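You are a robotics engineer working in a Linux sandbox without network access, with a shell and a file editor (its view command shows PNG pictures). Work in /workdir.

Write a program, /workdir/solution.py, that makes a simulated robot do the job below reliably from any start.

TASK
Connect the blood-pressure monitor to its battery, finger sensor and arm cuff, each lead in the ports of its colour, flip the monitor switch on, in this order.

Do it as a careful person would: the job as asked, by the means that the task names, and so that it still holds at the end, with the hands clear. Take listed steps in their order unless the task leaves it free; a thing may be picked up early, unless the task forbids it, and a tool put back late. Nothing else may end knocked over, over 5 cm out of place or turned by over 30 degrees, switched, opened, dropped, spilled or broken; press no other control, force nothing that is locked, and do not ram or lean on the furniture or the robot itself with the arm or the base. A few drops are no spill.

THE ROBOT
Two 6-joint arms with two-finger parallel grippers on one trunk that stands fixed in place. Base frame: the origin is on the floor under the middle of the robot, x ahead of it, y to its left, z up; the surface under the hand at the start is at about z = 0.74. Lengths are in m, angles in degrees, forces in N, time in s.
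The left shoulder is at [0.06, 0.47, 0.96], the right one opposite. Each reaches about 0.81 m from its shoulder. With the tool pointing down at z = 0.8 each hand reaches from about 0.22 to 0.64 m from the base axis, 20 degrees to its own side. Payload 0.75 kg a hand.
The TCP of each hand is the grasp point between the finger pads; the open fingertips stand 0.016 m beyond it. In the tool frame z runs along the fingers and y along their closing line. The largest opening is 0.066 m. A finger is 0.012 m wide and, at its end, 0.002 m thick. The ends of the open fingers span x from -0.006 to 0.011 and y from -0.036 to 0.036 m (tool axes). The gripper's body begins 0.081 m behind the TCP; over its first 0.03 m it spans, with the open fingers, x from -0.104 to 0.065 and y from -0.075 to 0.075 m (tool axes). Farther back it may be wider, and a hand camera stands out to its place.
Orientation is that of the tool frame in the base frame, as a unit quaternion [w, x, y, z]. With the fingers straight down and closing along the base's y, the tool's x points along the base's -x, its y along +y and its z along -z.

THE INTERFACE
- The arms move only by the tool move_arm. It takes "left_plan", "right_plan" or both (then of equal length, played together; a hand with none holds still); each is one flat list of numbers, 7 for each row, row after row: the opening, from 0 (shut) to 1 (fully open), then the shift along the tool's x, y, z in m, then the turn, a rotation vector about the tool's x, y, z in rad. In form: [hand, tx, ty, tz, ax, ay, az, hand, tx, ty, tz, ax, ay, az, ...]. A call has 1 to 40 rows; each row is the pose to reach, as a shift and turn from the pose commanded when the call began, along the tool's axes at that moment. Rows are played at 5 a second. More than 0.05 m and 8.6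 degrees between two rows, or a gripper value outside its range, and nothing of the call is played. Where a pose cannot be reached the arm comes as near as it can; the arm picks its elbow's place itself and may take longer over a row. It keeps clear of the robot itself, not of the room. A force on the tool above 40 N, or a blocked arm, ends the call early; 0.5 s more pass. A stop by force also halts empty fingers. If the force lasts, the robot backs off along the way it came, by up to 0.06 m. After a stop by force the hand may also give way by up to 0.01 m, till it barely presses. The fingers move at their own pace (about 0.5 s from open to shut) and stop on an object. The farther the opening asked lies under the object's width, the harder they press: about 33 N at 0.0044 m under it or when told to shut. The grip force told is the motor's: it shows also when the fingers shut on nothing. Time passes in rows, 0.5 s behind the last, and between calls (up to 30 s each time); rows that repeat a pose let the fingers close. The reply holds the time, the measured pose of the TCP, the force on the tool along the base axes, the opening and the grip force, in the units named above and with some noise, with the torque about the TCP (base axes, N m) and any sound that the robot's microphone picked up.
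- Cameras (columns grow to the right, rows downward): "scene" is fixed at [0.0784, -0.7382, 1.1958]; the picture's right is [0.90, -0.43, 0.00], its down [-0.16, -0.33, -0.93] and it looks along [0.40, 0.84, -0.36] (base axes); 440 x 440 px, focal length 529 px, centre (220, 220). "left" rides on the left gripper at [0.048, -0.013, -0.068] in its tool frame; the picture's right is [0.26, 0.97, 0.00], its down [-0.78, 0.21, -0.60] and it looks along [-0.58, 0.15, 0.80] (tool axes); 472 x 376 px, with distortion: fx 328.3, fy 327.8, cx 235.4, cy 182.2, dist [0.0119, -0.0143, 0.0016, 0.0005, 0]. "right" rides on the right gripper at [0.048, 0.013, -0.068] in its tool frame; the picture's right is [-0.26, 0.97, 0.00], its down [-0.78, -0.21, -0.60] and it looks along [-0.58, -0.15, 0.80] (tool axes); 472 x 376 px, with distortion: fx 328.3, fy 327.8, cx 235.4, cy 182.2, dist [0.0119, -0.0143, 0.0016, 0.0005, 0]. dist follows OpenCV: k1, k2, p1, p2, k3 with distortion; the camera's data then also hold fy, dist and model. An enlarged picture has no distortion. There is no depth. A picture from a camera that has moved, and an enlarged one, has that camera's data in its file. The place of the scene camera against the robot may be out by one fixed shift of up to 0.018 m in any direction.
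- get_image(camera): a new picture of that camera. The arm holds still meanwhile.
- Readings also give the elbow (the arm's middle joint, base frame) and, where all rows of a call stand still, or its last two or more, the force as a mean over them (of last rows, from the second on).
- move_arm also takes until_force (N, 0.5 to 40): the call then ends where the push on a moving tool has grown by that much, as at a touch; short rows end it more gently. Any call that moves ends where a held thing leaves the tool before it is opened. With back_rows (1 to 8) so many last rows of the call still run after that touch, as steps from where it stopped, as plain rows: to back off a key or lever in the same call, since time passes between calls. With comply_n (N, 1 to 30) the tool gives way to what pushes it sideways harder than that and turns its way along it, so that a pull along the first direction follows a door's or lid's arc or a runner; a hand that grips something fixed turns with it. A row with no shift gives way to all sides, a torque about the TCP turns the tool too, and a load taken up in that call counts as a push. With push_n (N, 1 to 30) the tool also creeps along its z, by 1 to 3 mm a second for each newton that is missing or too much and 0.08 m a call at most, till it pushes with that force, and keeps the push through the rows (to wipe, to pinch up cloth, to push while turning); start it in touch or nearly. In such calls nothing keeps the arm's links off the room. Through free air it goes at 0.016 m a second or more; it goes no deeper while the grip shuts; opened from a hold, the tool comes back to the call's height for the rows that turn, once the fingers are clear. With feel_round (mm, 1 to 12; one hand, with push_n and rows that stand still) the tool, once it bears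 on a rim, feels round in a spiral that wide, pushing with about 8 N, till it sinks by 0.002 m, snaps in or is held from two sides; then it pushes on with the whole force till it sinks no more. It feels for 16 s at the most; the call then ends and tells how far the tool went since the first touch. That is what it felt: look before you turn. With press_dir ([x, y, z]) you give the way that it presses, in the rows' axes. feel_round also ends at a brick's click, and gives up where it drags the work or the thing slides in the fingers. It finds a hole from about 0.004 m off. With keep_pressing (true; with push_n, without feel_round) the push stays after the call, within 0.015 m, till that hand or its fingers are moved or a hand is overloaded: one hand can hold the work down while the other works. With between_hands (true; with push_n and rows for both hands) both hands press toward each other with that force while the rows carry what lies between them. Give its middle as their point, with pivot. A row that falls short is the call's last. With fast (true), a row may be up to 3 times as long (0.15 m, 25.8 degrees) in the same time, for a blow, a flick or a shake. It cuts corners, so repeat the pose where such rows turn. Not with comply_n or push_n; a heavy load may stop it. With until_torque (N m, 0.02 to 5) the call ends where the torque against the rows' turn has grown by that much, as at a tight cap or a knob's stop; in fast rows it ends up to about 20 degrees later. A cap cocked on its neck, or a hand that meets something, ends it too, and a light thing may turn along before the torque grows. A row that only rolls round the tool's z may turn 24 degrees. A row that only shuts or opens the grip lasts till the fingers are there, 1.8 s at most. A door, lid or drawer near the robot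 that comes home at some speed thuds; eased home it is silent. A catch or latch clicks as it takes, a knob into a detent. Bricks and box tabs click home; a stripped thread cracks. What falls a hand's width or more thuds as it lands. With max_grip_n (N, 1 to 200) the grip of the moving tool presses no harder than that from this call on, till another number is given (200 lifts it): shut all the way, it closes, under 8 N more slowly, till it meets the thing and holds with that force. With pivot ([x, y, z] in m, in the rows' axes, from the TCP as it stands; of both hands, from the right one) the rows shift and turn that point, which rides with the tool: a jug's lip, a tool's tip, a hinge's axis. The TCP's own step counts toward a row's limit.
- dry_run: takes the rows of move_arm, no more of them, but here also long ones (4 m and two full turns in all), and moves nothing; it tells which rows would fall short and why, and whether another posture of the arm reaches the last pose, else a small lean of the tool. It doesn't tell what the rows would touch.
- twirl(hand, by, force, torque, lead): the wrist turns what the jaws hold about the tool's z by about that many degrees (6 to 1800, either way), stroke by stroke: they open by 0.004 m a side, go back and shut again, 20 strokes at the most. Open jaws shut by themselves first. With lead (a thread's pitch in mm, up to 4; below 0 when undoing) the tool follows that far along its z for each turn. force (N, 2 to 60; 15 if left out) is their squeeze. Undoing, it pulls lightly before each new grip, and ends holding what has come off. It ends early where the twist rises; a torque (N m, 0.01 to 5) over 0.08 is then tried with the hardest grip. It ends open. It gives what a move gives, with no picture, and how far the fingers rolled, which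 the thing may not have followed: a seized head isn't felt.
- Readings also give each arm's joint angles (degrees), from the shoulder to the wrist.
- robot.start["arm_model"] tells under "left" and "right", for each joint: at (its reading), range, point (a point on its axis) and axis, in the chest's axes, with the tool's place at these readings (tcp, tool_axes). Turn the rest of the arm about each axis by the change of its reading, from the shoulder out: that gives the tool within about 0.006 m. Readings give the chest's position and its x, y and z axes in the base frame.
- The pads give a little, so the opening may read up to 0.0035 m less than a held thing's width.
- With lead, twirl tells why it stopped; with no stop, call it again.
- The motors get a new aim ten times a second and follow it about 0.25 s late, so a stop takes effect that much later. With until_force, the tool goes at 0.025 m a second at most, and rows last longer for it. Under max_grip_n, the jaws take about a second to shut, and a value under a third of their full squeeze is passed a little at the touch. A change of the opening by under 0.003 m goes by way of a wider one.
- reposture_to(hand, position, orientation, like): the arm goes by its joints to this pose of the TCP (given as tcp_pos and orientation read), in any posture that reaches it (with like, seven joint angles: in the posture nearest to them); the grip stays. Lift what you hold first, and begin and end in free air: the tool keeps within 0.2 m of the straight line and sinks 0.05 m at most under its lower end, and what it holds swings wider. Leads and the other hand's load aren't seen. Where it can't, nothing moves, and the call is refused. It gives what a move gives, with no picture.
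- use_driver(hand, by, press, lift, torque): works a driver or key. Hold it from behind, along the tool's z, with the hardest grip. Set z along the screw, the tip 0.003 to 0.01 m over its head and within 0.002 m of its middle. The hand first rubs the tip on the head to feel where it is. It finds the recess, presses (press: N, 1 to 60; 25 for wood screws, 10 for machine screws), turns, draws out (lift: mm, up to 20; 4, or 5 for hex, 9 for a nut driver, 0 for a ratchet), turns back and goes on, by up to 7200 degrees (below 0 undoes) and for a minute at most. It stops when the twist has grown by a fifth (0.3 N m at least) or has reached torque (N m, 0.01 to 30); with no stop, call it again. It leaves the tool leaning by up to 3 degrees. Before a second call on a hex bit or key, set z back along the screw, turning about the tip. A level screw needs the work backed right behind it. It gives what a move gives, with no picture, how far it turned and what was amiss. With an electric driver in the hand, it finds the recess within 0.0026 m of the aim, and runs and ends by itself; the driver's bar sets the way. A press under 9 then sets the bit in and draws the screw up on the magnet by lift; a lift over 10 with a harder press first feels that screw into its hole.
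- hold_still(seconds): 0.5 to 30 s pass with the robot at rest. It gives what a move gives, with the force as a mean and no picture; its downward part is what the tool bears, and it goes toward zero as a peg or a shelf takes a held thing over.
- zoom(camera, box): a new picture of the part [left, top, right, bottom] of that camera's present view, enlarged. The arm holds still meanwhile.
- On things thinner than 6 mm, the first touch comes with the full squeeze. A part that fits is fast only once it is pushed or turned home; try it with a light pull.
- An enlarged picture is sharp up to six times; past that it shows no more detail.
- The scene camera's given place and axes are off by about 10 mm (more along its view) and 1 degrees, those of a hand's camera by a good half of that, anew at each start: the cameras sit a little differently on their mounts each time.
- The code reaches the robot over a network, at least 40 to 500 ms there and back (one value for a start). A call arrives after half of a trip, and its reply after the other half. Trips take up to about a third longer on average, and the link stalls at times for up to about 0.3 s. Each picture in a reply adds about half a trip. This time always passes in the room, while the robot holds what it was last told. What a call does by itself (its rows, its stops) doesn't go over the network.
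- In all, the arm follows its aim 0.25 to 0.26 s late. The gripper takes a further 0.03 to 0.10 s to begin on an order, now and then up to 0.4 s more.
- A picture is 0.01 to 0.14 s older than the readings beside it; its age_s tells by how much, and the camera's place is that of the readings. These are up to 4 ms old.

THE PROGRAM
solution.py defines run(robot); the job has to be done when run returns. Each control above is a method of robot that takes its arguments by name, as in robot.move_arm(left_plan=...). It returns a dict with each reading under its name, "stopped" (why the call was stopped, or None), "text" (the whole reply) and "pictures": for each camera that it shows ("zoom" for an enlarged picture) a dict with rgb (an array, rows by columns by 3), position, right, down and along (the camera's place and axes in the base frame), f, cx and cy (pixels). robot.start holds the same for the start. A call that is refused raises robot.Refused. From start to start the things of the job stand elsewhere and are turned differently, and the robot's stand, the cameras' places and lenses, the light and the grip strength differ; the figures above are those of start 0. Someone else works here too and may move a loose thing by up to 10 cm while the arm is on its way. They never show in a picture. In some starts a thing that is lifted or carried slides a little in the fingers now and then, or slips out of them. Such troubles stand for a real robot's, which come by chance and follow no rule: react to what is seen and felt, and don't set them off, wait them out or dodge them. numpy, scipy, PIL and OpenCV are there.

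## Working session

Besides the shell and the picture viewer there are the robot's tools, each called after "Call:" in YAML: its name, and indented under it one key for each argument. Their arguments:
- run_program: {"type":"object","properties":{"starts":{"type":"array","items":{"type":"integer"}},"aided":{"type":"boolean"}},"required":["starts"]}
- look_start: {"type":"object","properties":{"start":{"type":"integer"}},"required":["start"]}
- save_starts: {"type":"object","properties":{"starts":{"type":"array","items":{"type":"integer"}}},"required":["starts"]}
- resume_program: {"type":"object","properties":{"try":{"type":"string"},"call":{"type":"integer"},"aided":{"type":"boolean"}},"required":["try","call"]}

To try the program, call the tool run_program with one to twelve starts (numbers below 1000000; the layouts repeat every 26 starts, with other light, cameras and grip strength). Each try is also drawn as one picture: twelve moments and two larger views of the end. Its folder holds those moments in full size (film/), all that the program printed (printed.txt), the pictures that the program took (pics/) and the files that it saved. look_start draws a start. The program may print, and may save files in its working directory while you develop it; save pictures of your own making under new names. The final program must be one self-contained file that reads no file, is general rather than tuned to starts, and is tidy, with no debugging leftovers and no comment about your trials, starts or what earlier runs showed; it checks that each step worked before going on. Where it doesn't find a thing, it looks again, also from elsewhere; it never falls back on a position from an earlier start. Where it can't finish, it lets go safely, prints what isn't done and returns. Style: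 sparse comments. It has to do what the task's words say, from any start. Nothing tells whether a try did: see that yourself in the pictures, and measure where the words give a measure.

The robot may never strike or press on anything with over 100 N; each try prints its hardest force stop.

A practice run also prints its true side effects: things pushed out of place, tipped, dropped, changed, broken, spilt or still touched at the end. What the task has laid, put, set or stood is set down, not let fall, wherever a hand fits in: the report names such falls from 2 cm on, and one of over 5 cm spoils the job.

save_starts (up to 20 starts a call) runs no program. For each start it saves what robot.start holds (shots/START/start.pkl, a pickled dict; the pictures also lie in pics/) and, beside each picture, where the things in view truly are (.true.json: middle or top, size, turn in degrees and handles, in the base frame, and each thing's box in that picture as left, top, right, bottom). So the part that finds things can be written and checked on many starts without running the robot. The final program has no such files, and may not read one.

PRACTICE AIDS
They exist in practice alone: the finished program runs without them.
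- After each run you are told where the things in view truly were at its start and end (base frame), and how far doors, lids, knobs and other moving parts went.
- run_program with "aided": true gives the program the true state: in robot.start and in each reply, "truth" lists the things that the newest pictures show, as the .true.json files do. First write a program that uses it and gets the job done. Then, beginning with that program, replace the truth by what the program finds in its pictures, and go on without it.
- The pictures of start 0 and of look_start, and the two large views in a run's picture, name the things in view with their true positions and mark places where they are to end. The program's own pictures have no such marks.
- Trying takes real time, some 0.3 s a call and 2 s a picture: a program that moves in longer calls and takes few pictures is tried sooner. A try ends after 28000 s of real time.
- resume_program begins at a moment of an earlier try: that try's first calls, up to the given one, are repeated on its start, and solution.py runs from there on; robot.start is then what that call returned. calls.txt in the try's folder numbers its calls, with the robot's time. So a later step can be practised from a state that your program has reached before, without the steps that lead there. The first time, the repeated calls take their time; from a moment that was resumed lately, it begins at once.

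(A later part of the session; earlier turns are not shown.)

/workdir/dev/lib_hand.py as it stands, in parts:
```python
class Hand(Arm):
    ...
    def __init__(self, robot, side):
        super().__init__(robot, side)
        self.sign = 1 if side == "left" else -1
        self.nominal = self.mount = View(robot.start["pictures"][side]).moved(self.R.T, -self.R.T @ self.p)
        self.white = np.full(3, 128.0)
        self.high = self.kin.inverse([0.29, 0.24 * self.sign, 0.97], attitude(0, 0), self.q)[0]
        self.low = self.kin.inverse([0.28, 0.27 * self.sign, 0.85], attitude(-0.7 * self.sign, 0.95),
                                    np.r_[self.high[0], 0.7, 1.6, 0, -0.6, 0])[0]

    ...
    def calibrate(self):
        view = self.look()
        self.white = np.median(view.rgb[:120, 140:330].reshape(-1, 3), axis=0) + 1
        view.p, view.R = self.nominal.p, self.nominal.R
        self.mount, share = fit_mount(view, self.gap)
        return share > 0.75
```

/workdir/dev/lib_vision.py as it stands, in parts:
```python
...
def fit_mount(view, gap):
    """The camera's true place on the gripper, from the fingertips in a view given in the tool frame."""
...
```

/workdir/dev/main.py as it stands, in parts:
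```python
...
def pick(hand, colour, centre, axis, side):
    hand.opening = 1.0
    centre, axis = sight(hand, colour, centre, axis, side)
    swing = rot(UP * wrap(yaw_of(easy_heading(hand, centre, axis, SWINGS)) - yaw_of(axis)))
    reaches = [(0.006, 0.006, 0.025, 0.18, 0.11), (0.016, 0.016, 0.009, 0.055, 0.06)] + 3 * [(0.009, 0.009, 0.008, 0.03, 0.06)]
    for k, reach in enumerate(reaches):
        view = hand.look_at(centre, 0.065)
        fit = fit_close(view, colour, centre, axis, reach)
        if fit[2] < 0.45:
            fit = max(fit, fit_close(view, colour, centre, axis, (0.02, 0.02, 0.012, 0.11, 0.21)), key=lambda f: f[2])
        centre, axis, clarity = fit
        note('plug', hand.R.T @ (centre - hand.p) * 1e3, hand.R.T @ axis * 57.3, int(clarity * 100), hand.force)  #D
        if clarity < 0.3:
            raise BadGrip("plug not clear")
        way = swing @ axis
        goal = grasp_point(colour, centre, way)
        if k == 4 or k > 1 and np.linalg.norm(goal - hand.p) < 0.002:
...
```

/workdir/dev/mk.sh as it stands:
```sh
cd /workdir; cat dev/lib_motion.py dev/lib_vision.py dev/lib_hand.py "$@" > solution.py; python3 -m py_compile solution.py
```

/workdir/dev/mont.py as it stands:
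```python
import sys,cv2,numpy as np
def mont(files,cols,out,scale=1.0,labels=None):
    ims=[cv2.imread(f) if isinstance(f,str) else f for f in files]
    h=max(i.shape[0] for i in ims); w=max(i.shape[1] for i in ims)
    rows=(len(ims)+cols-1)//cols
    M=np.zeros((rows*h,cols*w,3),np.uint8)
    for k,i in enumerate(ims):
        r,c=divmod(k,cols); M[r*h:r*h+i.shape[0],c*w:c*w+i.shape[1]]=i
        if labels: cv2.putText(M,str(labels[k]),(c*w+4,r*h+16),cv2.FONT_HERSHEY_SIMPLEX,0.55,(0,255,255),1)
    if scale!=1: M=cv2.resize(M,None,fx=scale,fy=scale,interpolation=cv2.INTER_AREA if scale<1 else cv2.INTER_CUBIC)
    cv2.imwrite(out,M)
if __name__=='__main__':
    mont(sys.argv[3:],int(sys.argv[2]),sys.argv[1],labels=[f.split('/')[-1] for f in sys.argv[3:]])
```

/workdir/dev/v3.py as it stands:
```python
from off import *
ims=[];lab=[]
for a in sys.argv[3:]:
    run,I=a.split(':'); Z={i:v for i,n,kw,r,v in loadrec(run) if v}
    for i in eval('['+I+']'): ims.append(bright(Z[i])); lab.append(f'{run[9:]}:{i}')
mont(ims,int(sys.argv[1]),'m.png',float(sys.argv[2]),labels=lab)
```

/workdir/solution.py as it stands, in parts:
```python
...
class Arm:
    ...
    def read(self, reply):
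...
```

```bash
cd /workdir/runs; f(){ echo "--- $1"; awk -v a=$2 -v b=$3 '$1>=a && $1<=b' $1/notes.txt | grep -v "  feed\|  push\|track" | cut -c1-150; }; f 044_start165 398 470; f 044_start176 405 500; f 044_start157 385 440; f 044_start103 570 632
```

```text
--- 044_start165
401 == orange
407 loose orange -0.06 ([408, -47, 747], -45)
407 cover 0.0
412 port [ 511.7 -246.5  792.4] [57.1 -4.4  2.1] 1.0
414 plugs ([421, -41, 759], -27)
415 plug [-37.  19. 124.] [-34.2 -15.8  43.2] 32 [ -3.7 -18.1   3.5]
418 plug [ -0.7 -20.3  35.6] [-28.8  -7.5  48.9] 8 [-11.4 -23.7   7.7]
418 FAILED orange plug not clear
418 == orange
424 loose orange -0.05 ([407, -50, 747], -44)
424 cover 0.0
429 port [ 515.4 -247.1  794.9] [57.  -4.7  2.7] 1.0
431 plugs ([425, -52, 760], -33)
433 plugs ([416, -44, 758], -27)
434 plug [-3.7 11.8 80.6] [-35.  -18.2  41.5] 28 [ 6.1 20.1 -8.2]
434 FAILED orange plug not clear
434 == orange
438 loose orange -0.05 ([407, -50, 747], -44)
438 cover 0.0
443 port [ 515.7 -247.5  794.9] [57.  -4.7  2.8] 1.0
445 plugs ([429, -53, 760], -30)
447 plugs ([419, -47, 757], -40)
448 plug [ 7.2  3.7 61.1] [-41.6 -12.7  37.3] 55 [ -9.2 -20.    4.8]
451 plug [12.7 -2.7 32.7] [-42.3  -7.2  37.9] 51 [ -9.3 -23.8   5.9]
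455 plug [ 7.2 -0.8  9.4] [-40.6  -6.2  40. ] 60 [ 0.1 -2.2  5. ]
458 plug [ 6.9 -0.7  9.4] [-40.5  -6.2  40.1] 61 [ 7.5  8.9 -1.8]
460 plug [ 5.1  0.3 11.2] [-40.1  -6.6  40.4] 63 [ 7.7 12.6 -1. ]
460 lying [ 5.1  0.  11.2] 45.2 7
465 held [  5.2  -0.1 -10.7] 45.2 51 0.0 13.8
467 held [  5.2  -0.1 -10.7] 45.3 51 0.0 13.8
470 held [  5.1  -0.  -10.6] 45.0 58 0.0 13.8
--- 044_start176
411 == orange
417 loose orange -0.08 ([408, -134, 747], -13)
417 cover 0.0
422 port [ 534.8 -306.4  778.5] [56.7 -8.  -2.1] 1.0
424 plugs ([427, -153, 732], -15)
425 plug [-16.  -15.4 118.9] [-38.1  -2.1  42.8] 67 [ -3.6 -11.8   4.3]
428 plug [ 2.  -1.5 39.7] [-41.9 -10.6  37.6] 24 [-7.  -8.9  7.8]
428 FAILED orange plug not clear
428 == orange
433 loose orange -0.13 ([416, -140, 747], -30)
433 cover 0.0
438 port [ 532.6 -306.8  776.9] [56.7 -7.9 -1.8] 1.0
440 plugs ([426, -153, 732], -31)
441 plug [-13.3  -6.2 115.6] [-38.   -1.1  42.9] 68 [ -3.9 -14.2   4.8]
444 plug [ 5.8  4.6 31.7] [-36.7  -1.1  44. ] 40 [-3.3 -5.4  6.5]
448 plug [5.7 2.6 9.5] [-41.4  -0.8  39.6] 59 [-11.1 -15.9  10.2]
451 plug [6.  0.7 9.5] [-41.3  -0.6  39.7] 59 [ -7.3 -16.2  10.1]
454 plug [ 4.3 -0.8 11.5] [-41.4  -1.5  39.6] 59 [ 4.3  8.2 -9.3]
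454 lying [ 4.3 -0.  11.5] 43.7 0
459 held [  5.4  -0.  -11.3] 43.8 52 0.0 13.7
461 held [  5.5  -0.  -11.3] 43.5 39 0.36 13.7
470 FAILED orange plug not clear in the fingers
470 == orange
474 loose orange -0.14 ([418, -139, 747], -39)
474 cover 0.0
479 port [ 532.9 -307.6  777.1] [56.7 -7.9 -1.9] 1.0
481 plugs ([427, -150, 731], -39)
482 plug [-11.2  -1.1 112.4] [-37.8  -0.6  43.1] 66 [ -5.2 -14.8   4.1]
485 plug [ 4.3  4.2 29.1] [-38.1  -0.8  42.8] 68 [ -6.5 -10.1   6.1]
489 plug [ 5.7  1.9 10. ] [-40.3  -0.   40.8] 62 [ -5.4 -12.5   8. ]
492 plug [ 5.   0.8 10.6] [-40.    0.2  41.1] 62 [ -8.8 -14.    8.1]
492 lying [ 5.   0.  10.6] 45.8 0
497 held [  3.9   0.  -10.7] 45.2 59 0.0 13.5
499 held [  3.9  -0.  -10.6] 45.1 59 0.0 13.5
--- 044_start157
387 port [ 519.9 -256.5  785.5] [56.7 -8.4  0.7] 1.0
390 port [ 524.1 -256.3  787.6] [56.7 -8.5  1.1] 1.0
392 plugs ([468, -43, 744], 14)
393 plug [-11.5  26.4  97. ] [-40.8   3.3  40.1] 65 [ -6.4 -10.7   5.8]
396 plug [10.2 -2.2 33.7] [-41.2  -0.1  39.9] 66 [ -7.6 -10.5   6.4]
399 plug [ 5.1  0.2 10. ] [-40.8  -0.3  40.2] 62 [-6.5 -7.8  7.2]
399 lying [ 5.1  0.  10. ] 44.6 0
404 held [  3.4   0.  -18.4] 28.2 20 0.0 12.8
412 FAILED orange plug not clear in the fingers
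412 == orange
417 loose orange -0.07 ([472, -70, 747], -12)
417 cover 0.0
422 port [ 524.4 -255.5  787.8] [56.7 -8.5  1.1] 1.0
424 plugs ([479, -47, 747], -11)
425 plug [-11.   27.2  90. ] [-41.4   0.9  39.6] 66 [ -6.5 -15.    3.6]
428 plug [13.  -3.3 31.7] [-41.   -0.1  40. ] 69 [ -8.7 -14.9   5.8]
432 plug [ 5.  -0.2 10.5] [-40.8   0.2  40.3] 62 [-10.5 -16.7   5.7]
432 lying [ 5.  -0.  10.5] 44.7 0
437 held [  3.5  -0.1 -11. ] 45.0 54 0.0 13.3
439 held [  3.4  -0.2 -11. ] 45.1 52 0.0 13.3
--- 044_start103
572 plug [ 3.2  4.6 30.5] [-36.4  -0.9  44.3] 40 [ -8.6 -15.1   7.9]
576 plug [ 5.2  1.2 10.3] [-42.2   0.1  38.8] 61 [-7.6 -7.9  8.6]
576 lying [ 5.2  0.  10.3] 42.6 0
581 held [ -1.1   0.5 -10.9] 23.1 18 0.0 13.9
589 FAILED orange plug not clear in the fingers
589 == orange
593 loose orange -0.06 ([434, -56, 747], -22)
593 cover 0.0
598 port [ 504.8 -303.   780.2] [57.3 -0.2 -1.1] 1.0
609 plugs ([441, -81, 731], -23)
610 plug [-13.1 -14.9 109.8] [-40.  -2.  41.] 69 [ -4.7 -16.6   4.7]
613 plug [ 0.9  2.7 31.2] [-38.9  -2.   42. ] 38 [ -7.5 -14.1   7.3]
616 plug [5.6 2.3 9. ] [-42.1   0.8  38.8] 62 [-10.  -16.1   8.3]
618 plug [ 4.3 -0.8 11.9] [-42.2   0.4  38.8] 63 [ -5.7 -11.4   2.8]
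618 lying [ 4.3 -0.  11.9] 42.6 0
623 held [  5.4  -0.2 -11.8] 43.3 58 0.0 13.7
625 held [  5.1  -0.3 -11.7] 43.1 57 0.0 13.7
628 held [  5.3  -0.1 -11.9] 40.5 57 0.0 13.7
630 held [  5.6  -0.1 -11.9] 40.5 52 0.0 13.7
630 aim -35.1 [-0.  -0.4 -0.7] over 9
630 MISS orange
```

```bash
cd /workdir/dev; python3 v3.py 4 0.7 044_start165:414,415,418,433,434,447,448,451 044_start176:425,428,459,461 044_start157:399,404 044_start103:576,581
```

```text
(no output)
```

View /workdir/dev/m.png

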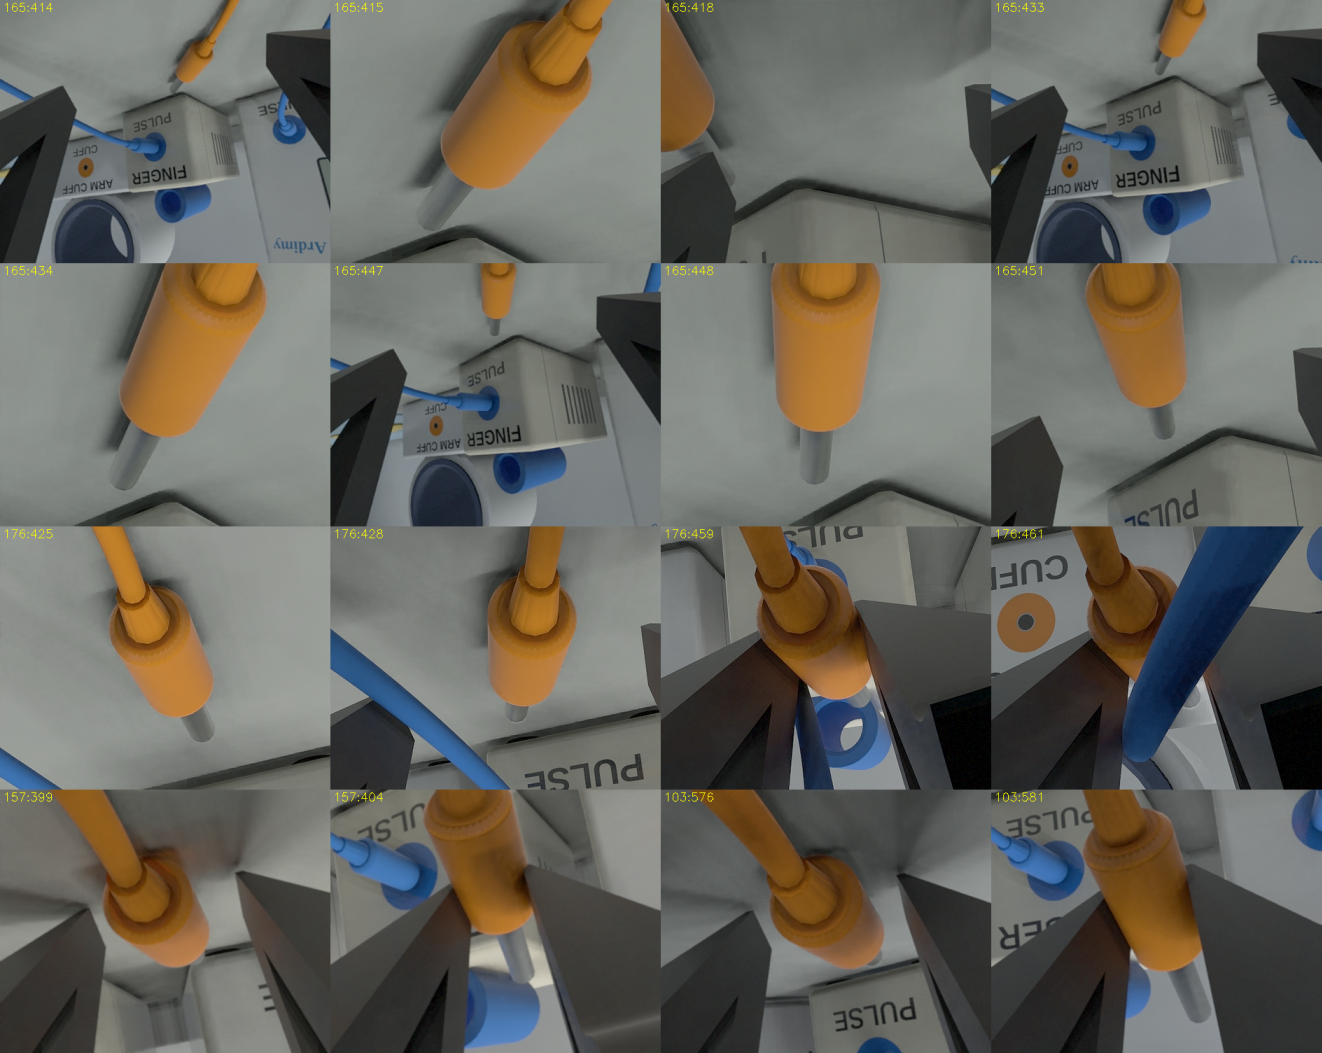

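```bash
cd /workdir/runs; grep -E "loose|move|stow|==" 044_start176/notes.txt | cut -c1-150; cd ../dev; cat off.py | head -50; cat tp.py; python3 tp.py 044_start176 | grep -i orange | cut -c1-160 | tail -30
```

```text
 20 loose orange -0.02 ([393, 8, 747], 26) ([418, -43, 747], 25)
 20 stow [411.4  40.6] [399.7 -96.6]
 20 == black
 23 loose black 0.16 ([382, 194, 747], 13) ([395, 136, 747], 12)
 78 == black
 83 loose black 0.19 ([386, 199, 747], 8)
144 loose orange -0.02 ([393, 8, 747], 26) ([418, -43, 747], 25)
144 stow [412.2  46.5] [400. -91.]
146 loose -1 [402.2 -91.6] ([421, -45, 747], 25) ([397, 6, 747], 26)
162 move right [402.2 -91.6 747. ] 6 [16.3 -5.1 -2.2]
173 loose -1 [402.3 -88. ] ([400, -85, 747], 13) ([397, 6, 747], 26)
176 loose 1 [402.2  53.4] ([382, 3, 747], 30) ([393, -90, 747], 16)
197 move right [402.2  53.4 747. ] 19 [22.4 -0.3 -2.9]
209 loose 1 [398.6  50.6] ([395, 58, 747], 32)
209 == blue
212 loose blue -0.25 ([401, -226, 747], -8) ([391, -283, 747], -8)
282 == blue
287 loose blue -0.28 ([395, -278, 747], -63)
347 == orange
352 loose orange -0.01 ([408, 60, 747], 29) ([400, -82, 747], 9)
411 == orange
417 loose orange -0.08 ([408, -134, 747], -13)
428 == orange
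433 loose orange -0.13 ([416, -140, 747], -30)
470 == orange
474 loose orange -0.14 ([418, -139, 747], -39)
import sys,pickle,glob,json,time
for f in ('lib_motion','lib_vision'): exec(open(f'/workdir/dev/{f}.py').read())
from mont import mont
np.set_printoptions(precision=2,suppress=True,linewidth=170)
def q2R(q):
    w,*v=unit(q); return rot(2*np.arctan2(np.linalg.norm(v),w)*unit(v))
def bright(v): return np.ascontiguousarray((255*(v.rgb[...,::-1]/255.)**0.6).astype(np.uint8))
def dots(im,uv,c=(0,0,255),r=1):
    for u in uv:
        if np.all(np.abs(u)<5000): cv2.circle(im,tuple(np.round(u).astype(int)),r,c,-1)
def startview(s,side):
    st=pickle.load(open(f'/workdir/shots/{s}/start.pkl','rb'))
    p,R,gap=np.array(st[side+'_tcp_pos']),q2R(st[side+'_orientation']),st[side+'_finger_gap']
    v=View(st['pictures'][side]).moved(R.T,-R.T@p)
    m,q=fit_mount(v,gap); w=m.moved(R,p); w.hand=(p,R,gap)
    w.white=np.median(w.rgb[:100,140:330].reshape(-1,3),axis=0)
    return w,q,(m.p-v.p)*1e3
def truth(s):
    th={}
    for c in ['scene','left','right']:
        for t in json.load(open(f'/workdir/shots/{s}/pics/000_{c}.true.json'))['things']: th[(t['name'],tuple(t['centre']))]=t
    return list(th.values())
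def loadlog(run):
    out=[]
    for tag,d,a in pickle.load(open(glob.glob(f'/workdir/runs/{run}*/log.pkl')[0],'rb')):
        v=View.__new__(View); v.__dict__=d; out.append((tag,v,a))
    return out
exec(open('/workdir/dev/lib_hand.py').read())
def run(robot): pass
exec(open('/workdir/dev/rec.py').read())
def loadrec(run):
    """yields (index, name, kw, reply, view or None) with hands calibrated at their first get_image"""
    old=pickle.load(open(glob.glob(f'/workdir/runs/{run}/rec.pkl')[0],'rb'))
    class R: pass
    rb=R(); rb.start=_unpack(old['start'])
    H={s:Hand(rb,s) for s in('left','right')}; done=set(); out=[]
    for i,(n,kw,r) in enumerate(old['log']):
        if isinstance(r,str): continue
        r=_unpack(r); v=None
        if n=='move_arm':
            for s,h in H.items():
                h.read(r)
                if s+'_plan' in kw: h.opening=kw[s+'_plan'][-7]
        elif n in('get_image','zoom') and kw['camera']!='scene':
            h=H[kw['camera']]; pic=list(r['pictures'].values())[0]
            if h.side not in done:
                done.add(h.side); h.look=lambda h=h,pic=pic:h.placed(pic); h.calibrate()
            v=h.placed(pic); v.side=h.side; v.opening=h.opening
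        out.append((i+1,n,kw,r,v))
    return out
"""true plug poses at picture calls: tp.py RUN colour a b"""
import sys,pickle,numpy as np
log=pickle.load(open(f'/workdir/runs/{sys.argv[1]}/rec.pkl','rb'))['log']; last=None
for i,(n,kw,r) in enumerate(log):
    if int(sys.argv[3])<=i+1<=int(sys.argv[4]) and not isinstance(r,str) and r['pictures']:
        s=[((np.array(t['centre'])*1e3).astype(int).tolist(),int(t['yaw']+90),int(t['tilt']-90)) for t in r['truth'] if t['name']==sys.argv[2]+' plug']
        if s!=last: print(i+1,s)
        last=sTraceback (most recent call last):
  File "/workdir/dev/tp.py", line 5, in <module>
    if int(sys.argv[3])<=i+1<=int(sys.argv[4]) and not isinstance(r,str) and r['pictures']:
           ~~~~~~~~^^^
IndexError: list index out of range
```

```bash
cd /workdir/dev; python3 tp.py 044_start176 orange 345 500 | cut -c1-160; awk '$1>=347 && $1<=412' ../runs/044_start176/notes.txt | grep -v "  feed\|  push\|track" | cut -c1-140; python3 v3.py 4 0.7 044_start176:352,417,424,433
```

```text
352 [([416, 76, 747], 35, 0), ([423, -74, 748], 16, 0)]
369 [([413, 79, 774], 35, 0), ([423, -74, 748], 16, 0)]
371 [([437, 74, 783], -9, -2), ([424, -75, 748], 18, 0)]
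373 [([453, 69, 786], -8, -1), ([425, -75, 748], 19, 0)]
375 [([465, 66, 783], -7, -1), ([425, -76, 748], 19, 0)]
380 [([478, 66, 787], -6, 0), ([425, -76, 748], 19, 0)]
385 [([483, 63, 784], -6, 0), ([425, -76, 748], 20, 0)]
391 [([487, 63, 786], -5, 0), ([425, -76, 748], 20, 0)]
417 [([515, 61, 785], -5, 0), ([434, -128, 748], -8, 0)]
428 [([515, 61, 785], -5, 0), ([436, -135, 748], -23, 0)]
433 [([515, 61, 785], -5, 0), ([436, -135, 748], -24, 0)]
448 [([515, 61, 785], -5, 0), ([436, -136, 748], -26, 0)]
454 [([515, 61, 785], -5, 0), ([436, -136, 748], -27, 0)]
459 [([515, 61, 785], -5, 0), ([437, -126, 840], 2, 3)]
461 [([515, 61, 785], -5, 0), ([439, -205, 841], 2, 3)]
474 [([515, 61, 785], -5, 0), ([437, -135, 748], -33, 0)]
497 [([515, 61, 785], -5, 0), ([434, -125, 840], 1, 3)]
499 [([515, 61, 785], -5, 0), ([440, -206, 842], 1, 3)]
347 == orange
352 loose orange -0.01 ([408, 60, 747], 29) ([400, -82, 747], 9)
352 cover 0.0
357 port [516.7  60.4 786.7] [57.  -5.8  0. ] 1.0
359 plugs ([412, 76, 745], 33)
360 plug [-17.    9.1  96.7] [-40.4   4.4  40.4] 67 [-5.7 19.8  4.6]
363 plug [ 8.6  1.3 31.6] [-40.5  -0.1  40.5] 67 [-6.9 14.7  4.9]
366 plug [ 4.9 -0.8 10.3] [-40.1   0.3  40.9] 63 [-8.6 18.4  8.8]
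366 lying [ 4.9 -0.  10.3] 45.5 0
369 held [  3.8   0.2 -10.5] 45.0 58 0.0 13.2
371 held [  3.9   0.1 -10.6] 45.0 54 0.0 13.2
373 held [  3.7   0.1 -10.6] 44.8 54 0.0 13.2
373 aim -34.7 [0.1 0.7 0.3] over 0
375 held [  4.    0.1 -10.6] 44.9 51 0.0 13.2
375 aim -21.5 [-0.1 -1.3 -2.7] over 0
380 held [  3.8   0.1 -10.6] 44.8 52 0.0 13.2
385 held [  3.6   0.1 -10.6] 44.8 55 0.0 13.2
391 held [  3.7   0.1 -10.6] 44.8 55 0.0 13.2
411 == orange
```

View /workdir/dev/m.png

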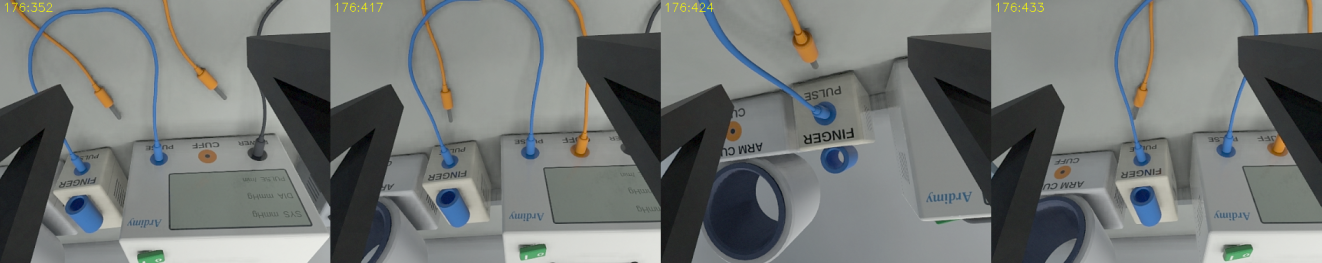

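```bash
cd /workdir/dev; cat replay.py; cat > w1.py <<'E'
import sys,pickle,time,numpy as np
g={}; exec(open('/workdir/solution.py').read(),g)
np.set_printoptions(precision=1,suppress=True)
run,calls=sys.argv[1],eval(sys.argv[2]); old=g['fit_close']; got={}
def spy(view,colour,centre,axis,reach):
    n=len(g['REC'].log)
    if n in calls and n not in got:
        got[n]=1
        for r in (reach,(0.02,0.02,0.012,0.11,0.21),(0.02,0.02,0.012,0.11,0.41),(0.012,0.012,0.025,0.11,0.41)):
            t=time.time(); c,a,q=old(view,colour,centre,axis,r); print(run,n,r,(c-centre)*1e3,round(np.degrees(g['yaw_of'](a))),round(np.degrees(a[2])),round(q,2),round(time.time()-t,1),flush=True)
    return old(view,colour,centre,axis,reach)
g['fit_close']=spy; g['REPLAY']=(run,max(calls)+1); g['run'](None)
E
(python3 w1.py 044_start165 "[415,434]" & python3 w1.py 044_start176 "[428,444]" & python3 w1.py 044_start103 "[249,415,572,613]" & wait) 2>&1 | sort | cut -c1-150; nproc
```

```text
"""offline replay of a run with its own solution.py; usage: g=load('012'); patch; go(g,'012')"""
import glob,sys
def load(run,own=True):
    g={'__name__':'sol'}; f=glob.glob(f'/workdir/runs/{run}*/solution.py')[0] if own else '/workdir/solution.py'
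    exec(compile(open(f).read(),f,'exec'),g); return g
def go(g,run,n=10**6):
    import pickle
    g['REPLAY']=(run,min(n,len(pickle.load(open(glob.glob(f'/workdir/runs/{run}*/rec.pkl')[0],'rb'))['log'])))
    try: g['run'](None)
    except SystemExit as e: print(e)
044_start103 249 (0.012, 0.012, 0.025, 0.11, 0.41) [5.8 3.6 4.1] -5 -3 0.46 7.6
044_start103 249 (0.016, 0.016, 0.009, 0.055, 0.06) [5.8 3.6 4.1] -5 -3 0.46 0.5
044_start103 249 (0.02, 0.02, 0.012, 0.11, 0.21) [5.8 3.6 4.1] -5 -3 0.46 9.3
044_start103 249 (0.02, 0.02, 0.012, 0.11, 0.41) [5.8 3.6 4.1] -5 -3 0.46 15.2
044_start103 415 (0.012, 0.012, 0.025, 0.11, 0.41) [ 6.4 -0.7  4.7] -61 -4 0.45 4.5
044_start103 415 (0.016, 0.016, 0.009, 0.055, 0.06) [ 6.3 -0.6  4.7] -61 -4 0.45 0.7
044_start103 415 (0.02, 0.02, 0.012, 0.11, 0.21) [ 6.3 -0.6  4.7] -61 -4 0.45 8.8
044_start103 415 (0.02, 0.02, 0.012, 0.11, 0.41) [ 6.4 -0.7  4.7] -61 -4 0.45 15.7
044_start103 572 (0.012, 0.012, 0.025, 0.11, 0.41) [ 6.6 -0.1  5.4] -31 -5 0.41 5.1
044_start103 572 (0.016, 0.016, 0.009, 0.055, 0.06) [ 6.5 -0.   5.4] -31 -5 0.41 0.5
044_start103 572 (0.02, 0.02, 0.012, 0.11, 0.21) [ 6.6 -0.1  5.4] -31 -5 0.41 6.2
044_start103 572 (0.02, 0.02, 0.012, 0.11, 0.41) [ 6.6 -0.1  5.4] -31 -5 0.41 11.4
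044_start103 613 (0.012, 0.012, 0.025, 0.11, 0.41) [6.3 1.2 5.6] -25 -2 0.38 4.4
044_start103 613 (0.016, 0.016, 0.009, 0.055, 0.06) [6.2 1.3 5.7] -25 -2 0.38 0.4
044_start103 613 (0.02, 0.02, 0.012, 0.11, 0.21) [6.3 1.2 5.6] -25 -2 0.38 5.2
044_start103 613 (0.02, 0.02, 0.012, 0.11, 0.41) [6.3 1.2 5.6] -25 -2 0.38 9.9
044_start165 415 (0.006, 0.006, 0.025, 0.18, 0.11) [25.8 -6.4 -8.7] -32 -9 0.3 0.7
044_start165 415 (0.012, 0.012, 0.025, 0.11, 0.41) [-24.9  11.3   8.1] -44 2 0.64 2.8
044_start165 415 (0.02, 0.02, 0.012, 0.11, 0.21) [ 9.8  6.8 -8.1] -33 -7 0.32 3.4
044_start165 415 (0.02, 0.02, 0.012, 0.11, 0.41) [-10.3   7.3   2.5] -46 5 0.34 5.4
044_start165 434 (0.006, 0.006, 0.025, 0.18, 0.11) [-14.8   6.7   6.8] -33 -10 0.29 0.6
044_start165 434 (0.012, 0.012, 0.025, 0.11, 0.41) [-16.1   8.9   5.8] -42 2 0.48 5.7
044_start165 434 (0.02, 0.02, 0.012, 0.11, 0.21) [ 2.9  1.7 -2.4] -38 -5 0.29 6.5
044_start165 434 (0.02, 0.02, 0.012, 0.11, 0.41) [-12.1   7.7   3.8] -45 4 0.34 12.1
044_start176 428 (0.012, 0.012, 0.025, 0.11, 0.41) [12. -1.  5.] -31 -5 0.37 9.1
044_start176 428 (0.016, 0.016, 0.009, 0.055, 0.06) [-7.7  9.   5. ] -17 -7 0.19 0.4
044_start176 428 (0.02, 0.02, 0.012, 0.11, 0.21) [13.  -2.6  2.8] -26 3 0.24 8.6
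044_start176 428 (0.02, 0.02, 0.012, 0.11, 0.41) [12.  -0.9  5. ] -31 -5 0.37 18.3
044_start176 444 (0.012, 0.012, 0.025, 0.11, 0.41) [6.9 3.  5.7] -33 -5 0.41 5.9
044_start176 444 (0.016, 0.016, 0.009, 0.055, 0.06) [6.9 3.  5.7] -33 -5 0.41 0.5
044_start176 444 (0.02, 0.02, 0.012, 0.11, 0.21) [7.  3.  5.7] -33 -5 0.41 6.0
044_start176 444 (0.02, 0.02, 0.012, 0.11, 0.41) [6.9 3.  5.7] -33 -5 0.41 11.6
2
```

```bash
cd /workdir/dev; cat > w2.py <<'E'
import sys,pickle,time,numpy as np,glob,os
np.set_printoptions(precision=1,suppress=True)
for d in sorted(glob.glob('/workdir/runs/'+sys.argv[1])):
    g={}; exec(open('/workdir/solution.py').read(),g); old=g['fit_mount']; out=[]
    def spy(view,gap):
        m,s=old(view,gap); out.append(f"{(m.p-view.p)*1e3} {s:.2f}"); return m,s
    g['fit_mount']=spy; g['Job'].align=lambda s:sys.exit()
    g['REPLAY']=(os.path.basename(d),20); g['run'](None); print(os.path.basename(d),out)
E
python3 w2.py "044*"
```

```text
044_start103 ['[ -1.9 -11.3  -0.8] 1.00', '[-2.5  3.9 12.4] 0.92']
044_start109 ['[-4.1  7.3  5.5] 1.00', '[4.8 0.5 1.3] 0.87']
044_start116 ['[-0.9 -3.3 -1.4] 0.90', '[-2.8  0.6  3.8] 0.93']
044_start129 ['[ 8.4 -4.4 -6.1] 0.98', '[-2.1 -1.1 -0.6] 0.97']
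044_start132 ['[ 3.2 -0.4  2.3] 0.98', '[-4.1  0.4  6. ] 1.00']
044_start148 ['[ 2.1 -5.3 -1.5] 0.88', '[15.6 -3.2 -5.1] 0.98']
044_start157 ['[-2.7 -0.2 -7.4] 0.98', '[-0.5  1.2  2.4] 0.98']
044_start165 ['[0.7 6.6 3.1] 0.92', '[-13.4  -4.2  13.5] 0.98']
044_start176 ['[ 0.9  0.3 12.5] 0.95', '[-12.2  -0.6   7.7] 0.93']
044_start38 ['[-14.3  -7.3   1.9] 0.90', '[ 6.   1.  -6.7] 1.00']
044_start43 ['[-9.4  1.9 20.7] 1.00', '[ 1.  -2.8  1.8] 0.95']
044_start49 ['[-4.5  0.2  9.4] 0.65', '[-4.9 -3.8 13. ] 1.00', '[12.4 -1.1 -6.9] 0.98']
```

```bash
cd /workdir/dev; python3 - <<'E'
import re
s=open('lib_hand.py').read()
s=s.replace("""        self.white = np.full(3, 128.0)
""","""        self.white, self.mount_fit = np.full(3, 128.0), 0.0
""")
s=s.replace("""        self.mount, share = fit_mount(view, self.gap)
        return share > 0.75""","""        mount, share = fit_mount(view, self.gap)
        if share > self.mount_fit:
            self.mount, self.mount_fit = mount, share
        return share > 0.85""")
open('lib_hand.py','w').write(s)
s=open('main.py').read()
s=s.replace("(0.02, 0.02, 0.012, 0.11, 0.21)","(0.018, 0.018, 0.025, 0.11, 0.41)")
s=s.replace("if fit[2] < 0.45:","if fit[2] < 0.4:")
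open('main.py','w').write(s)
E
cd ..; sh dev/mk.sh dev/main.py dev/rec.py
```

```text
(no output)
```

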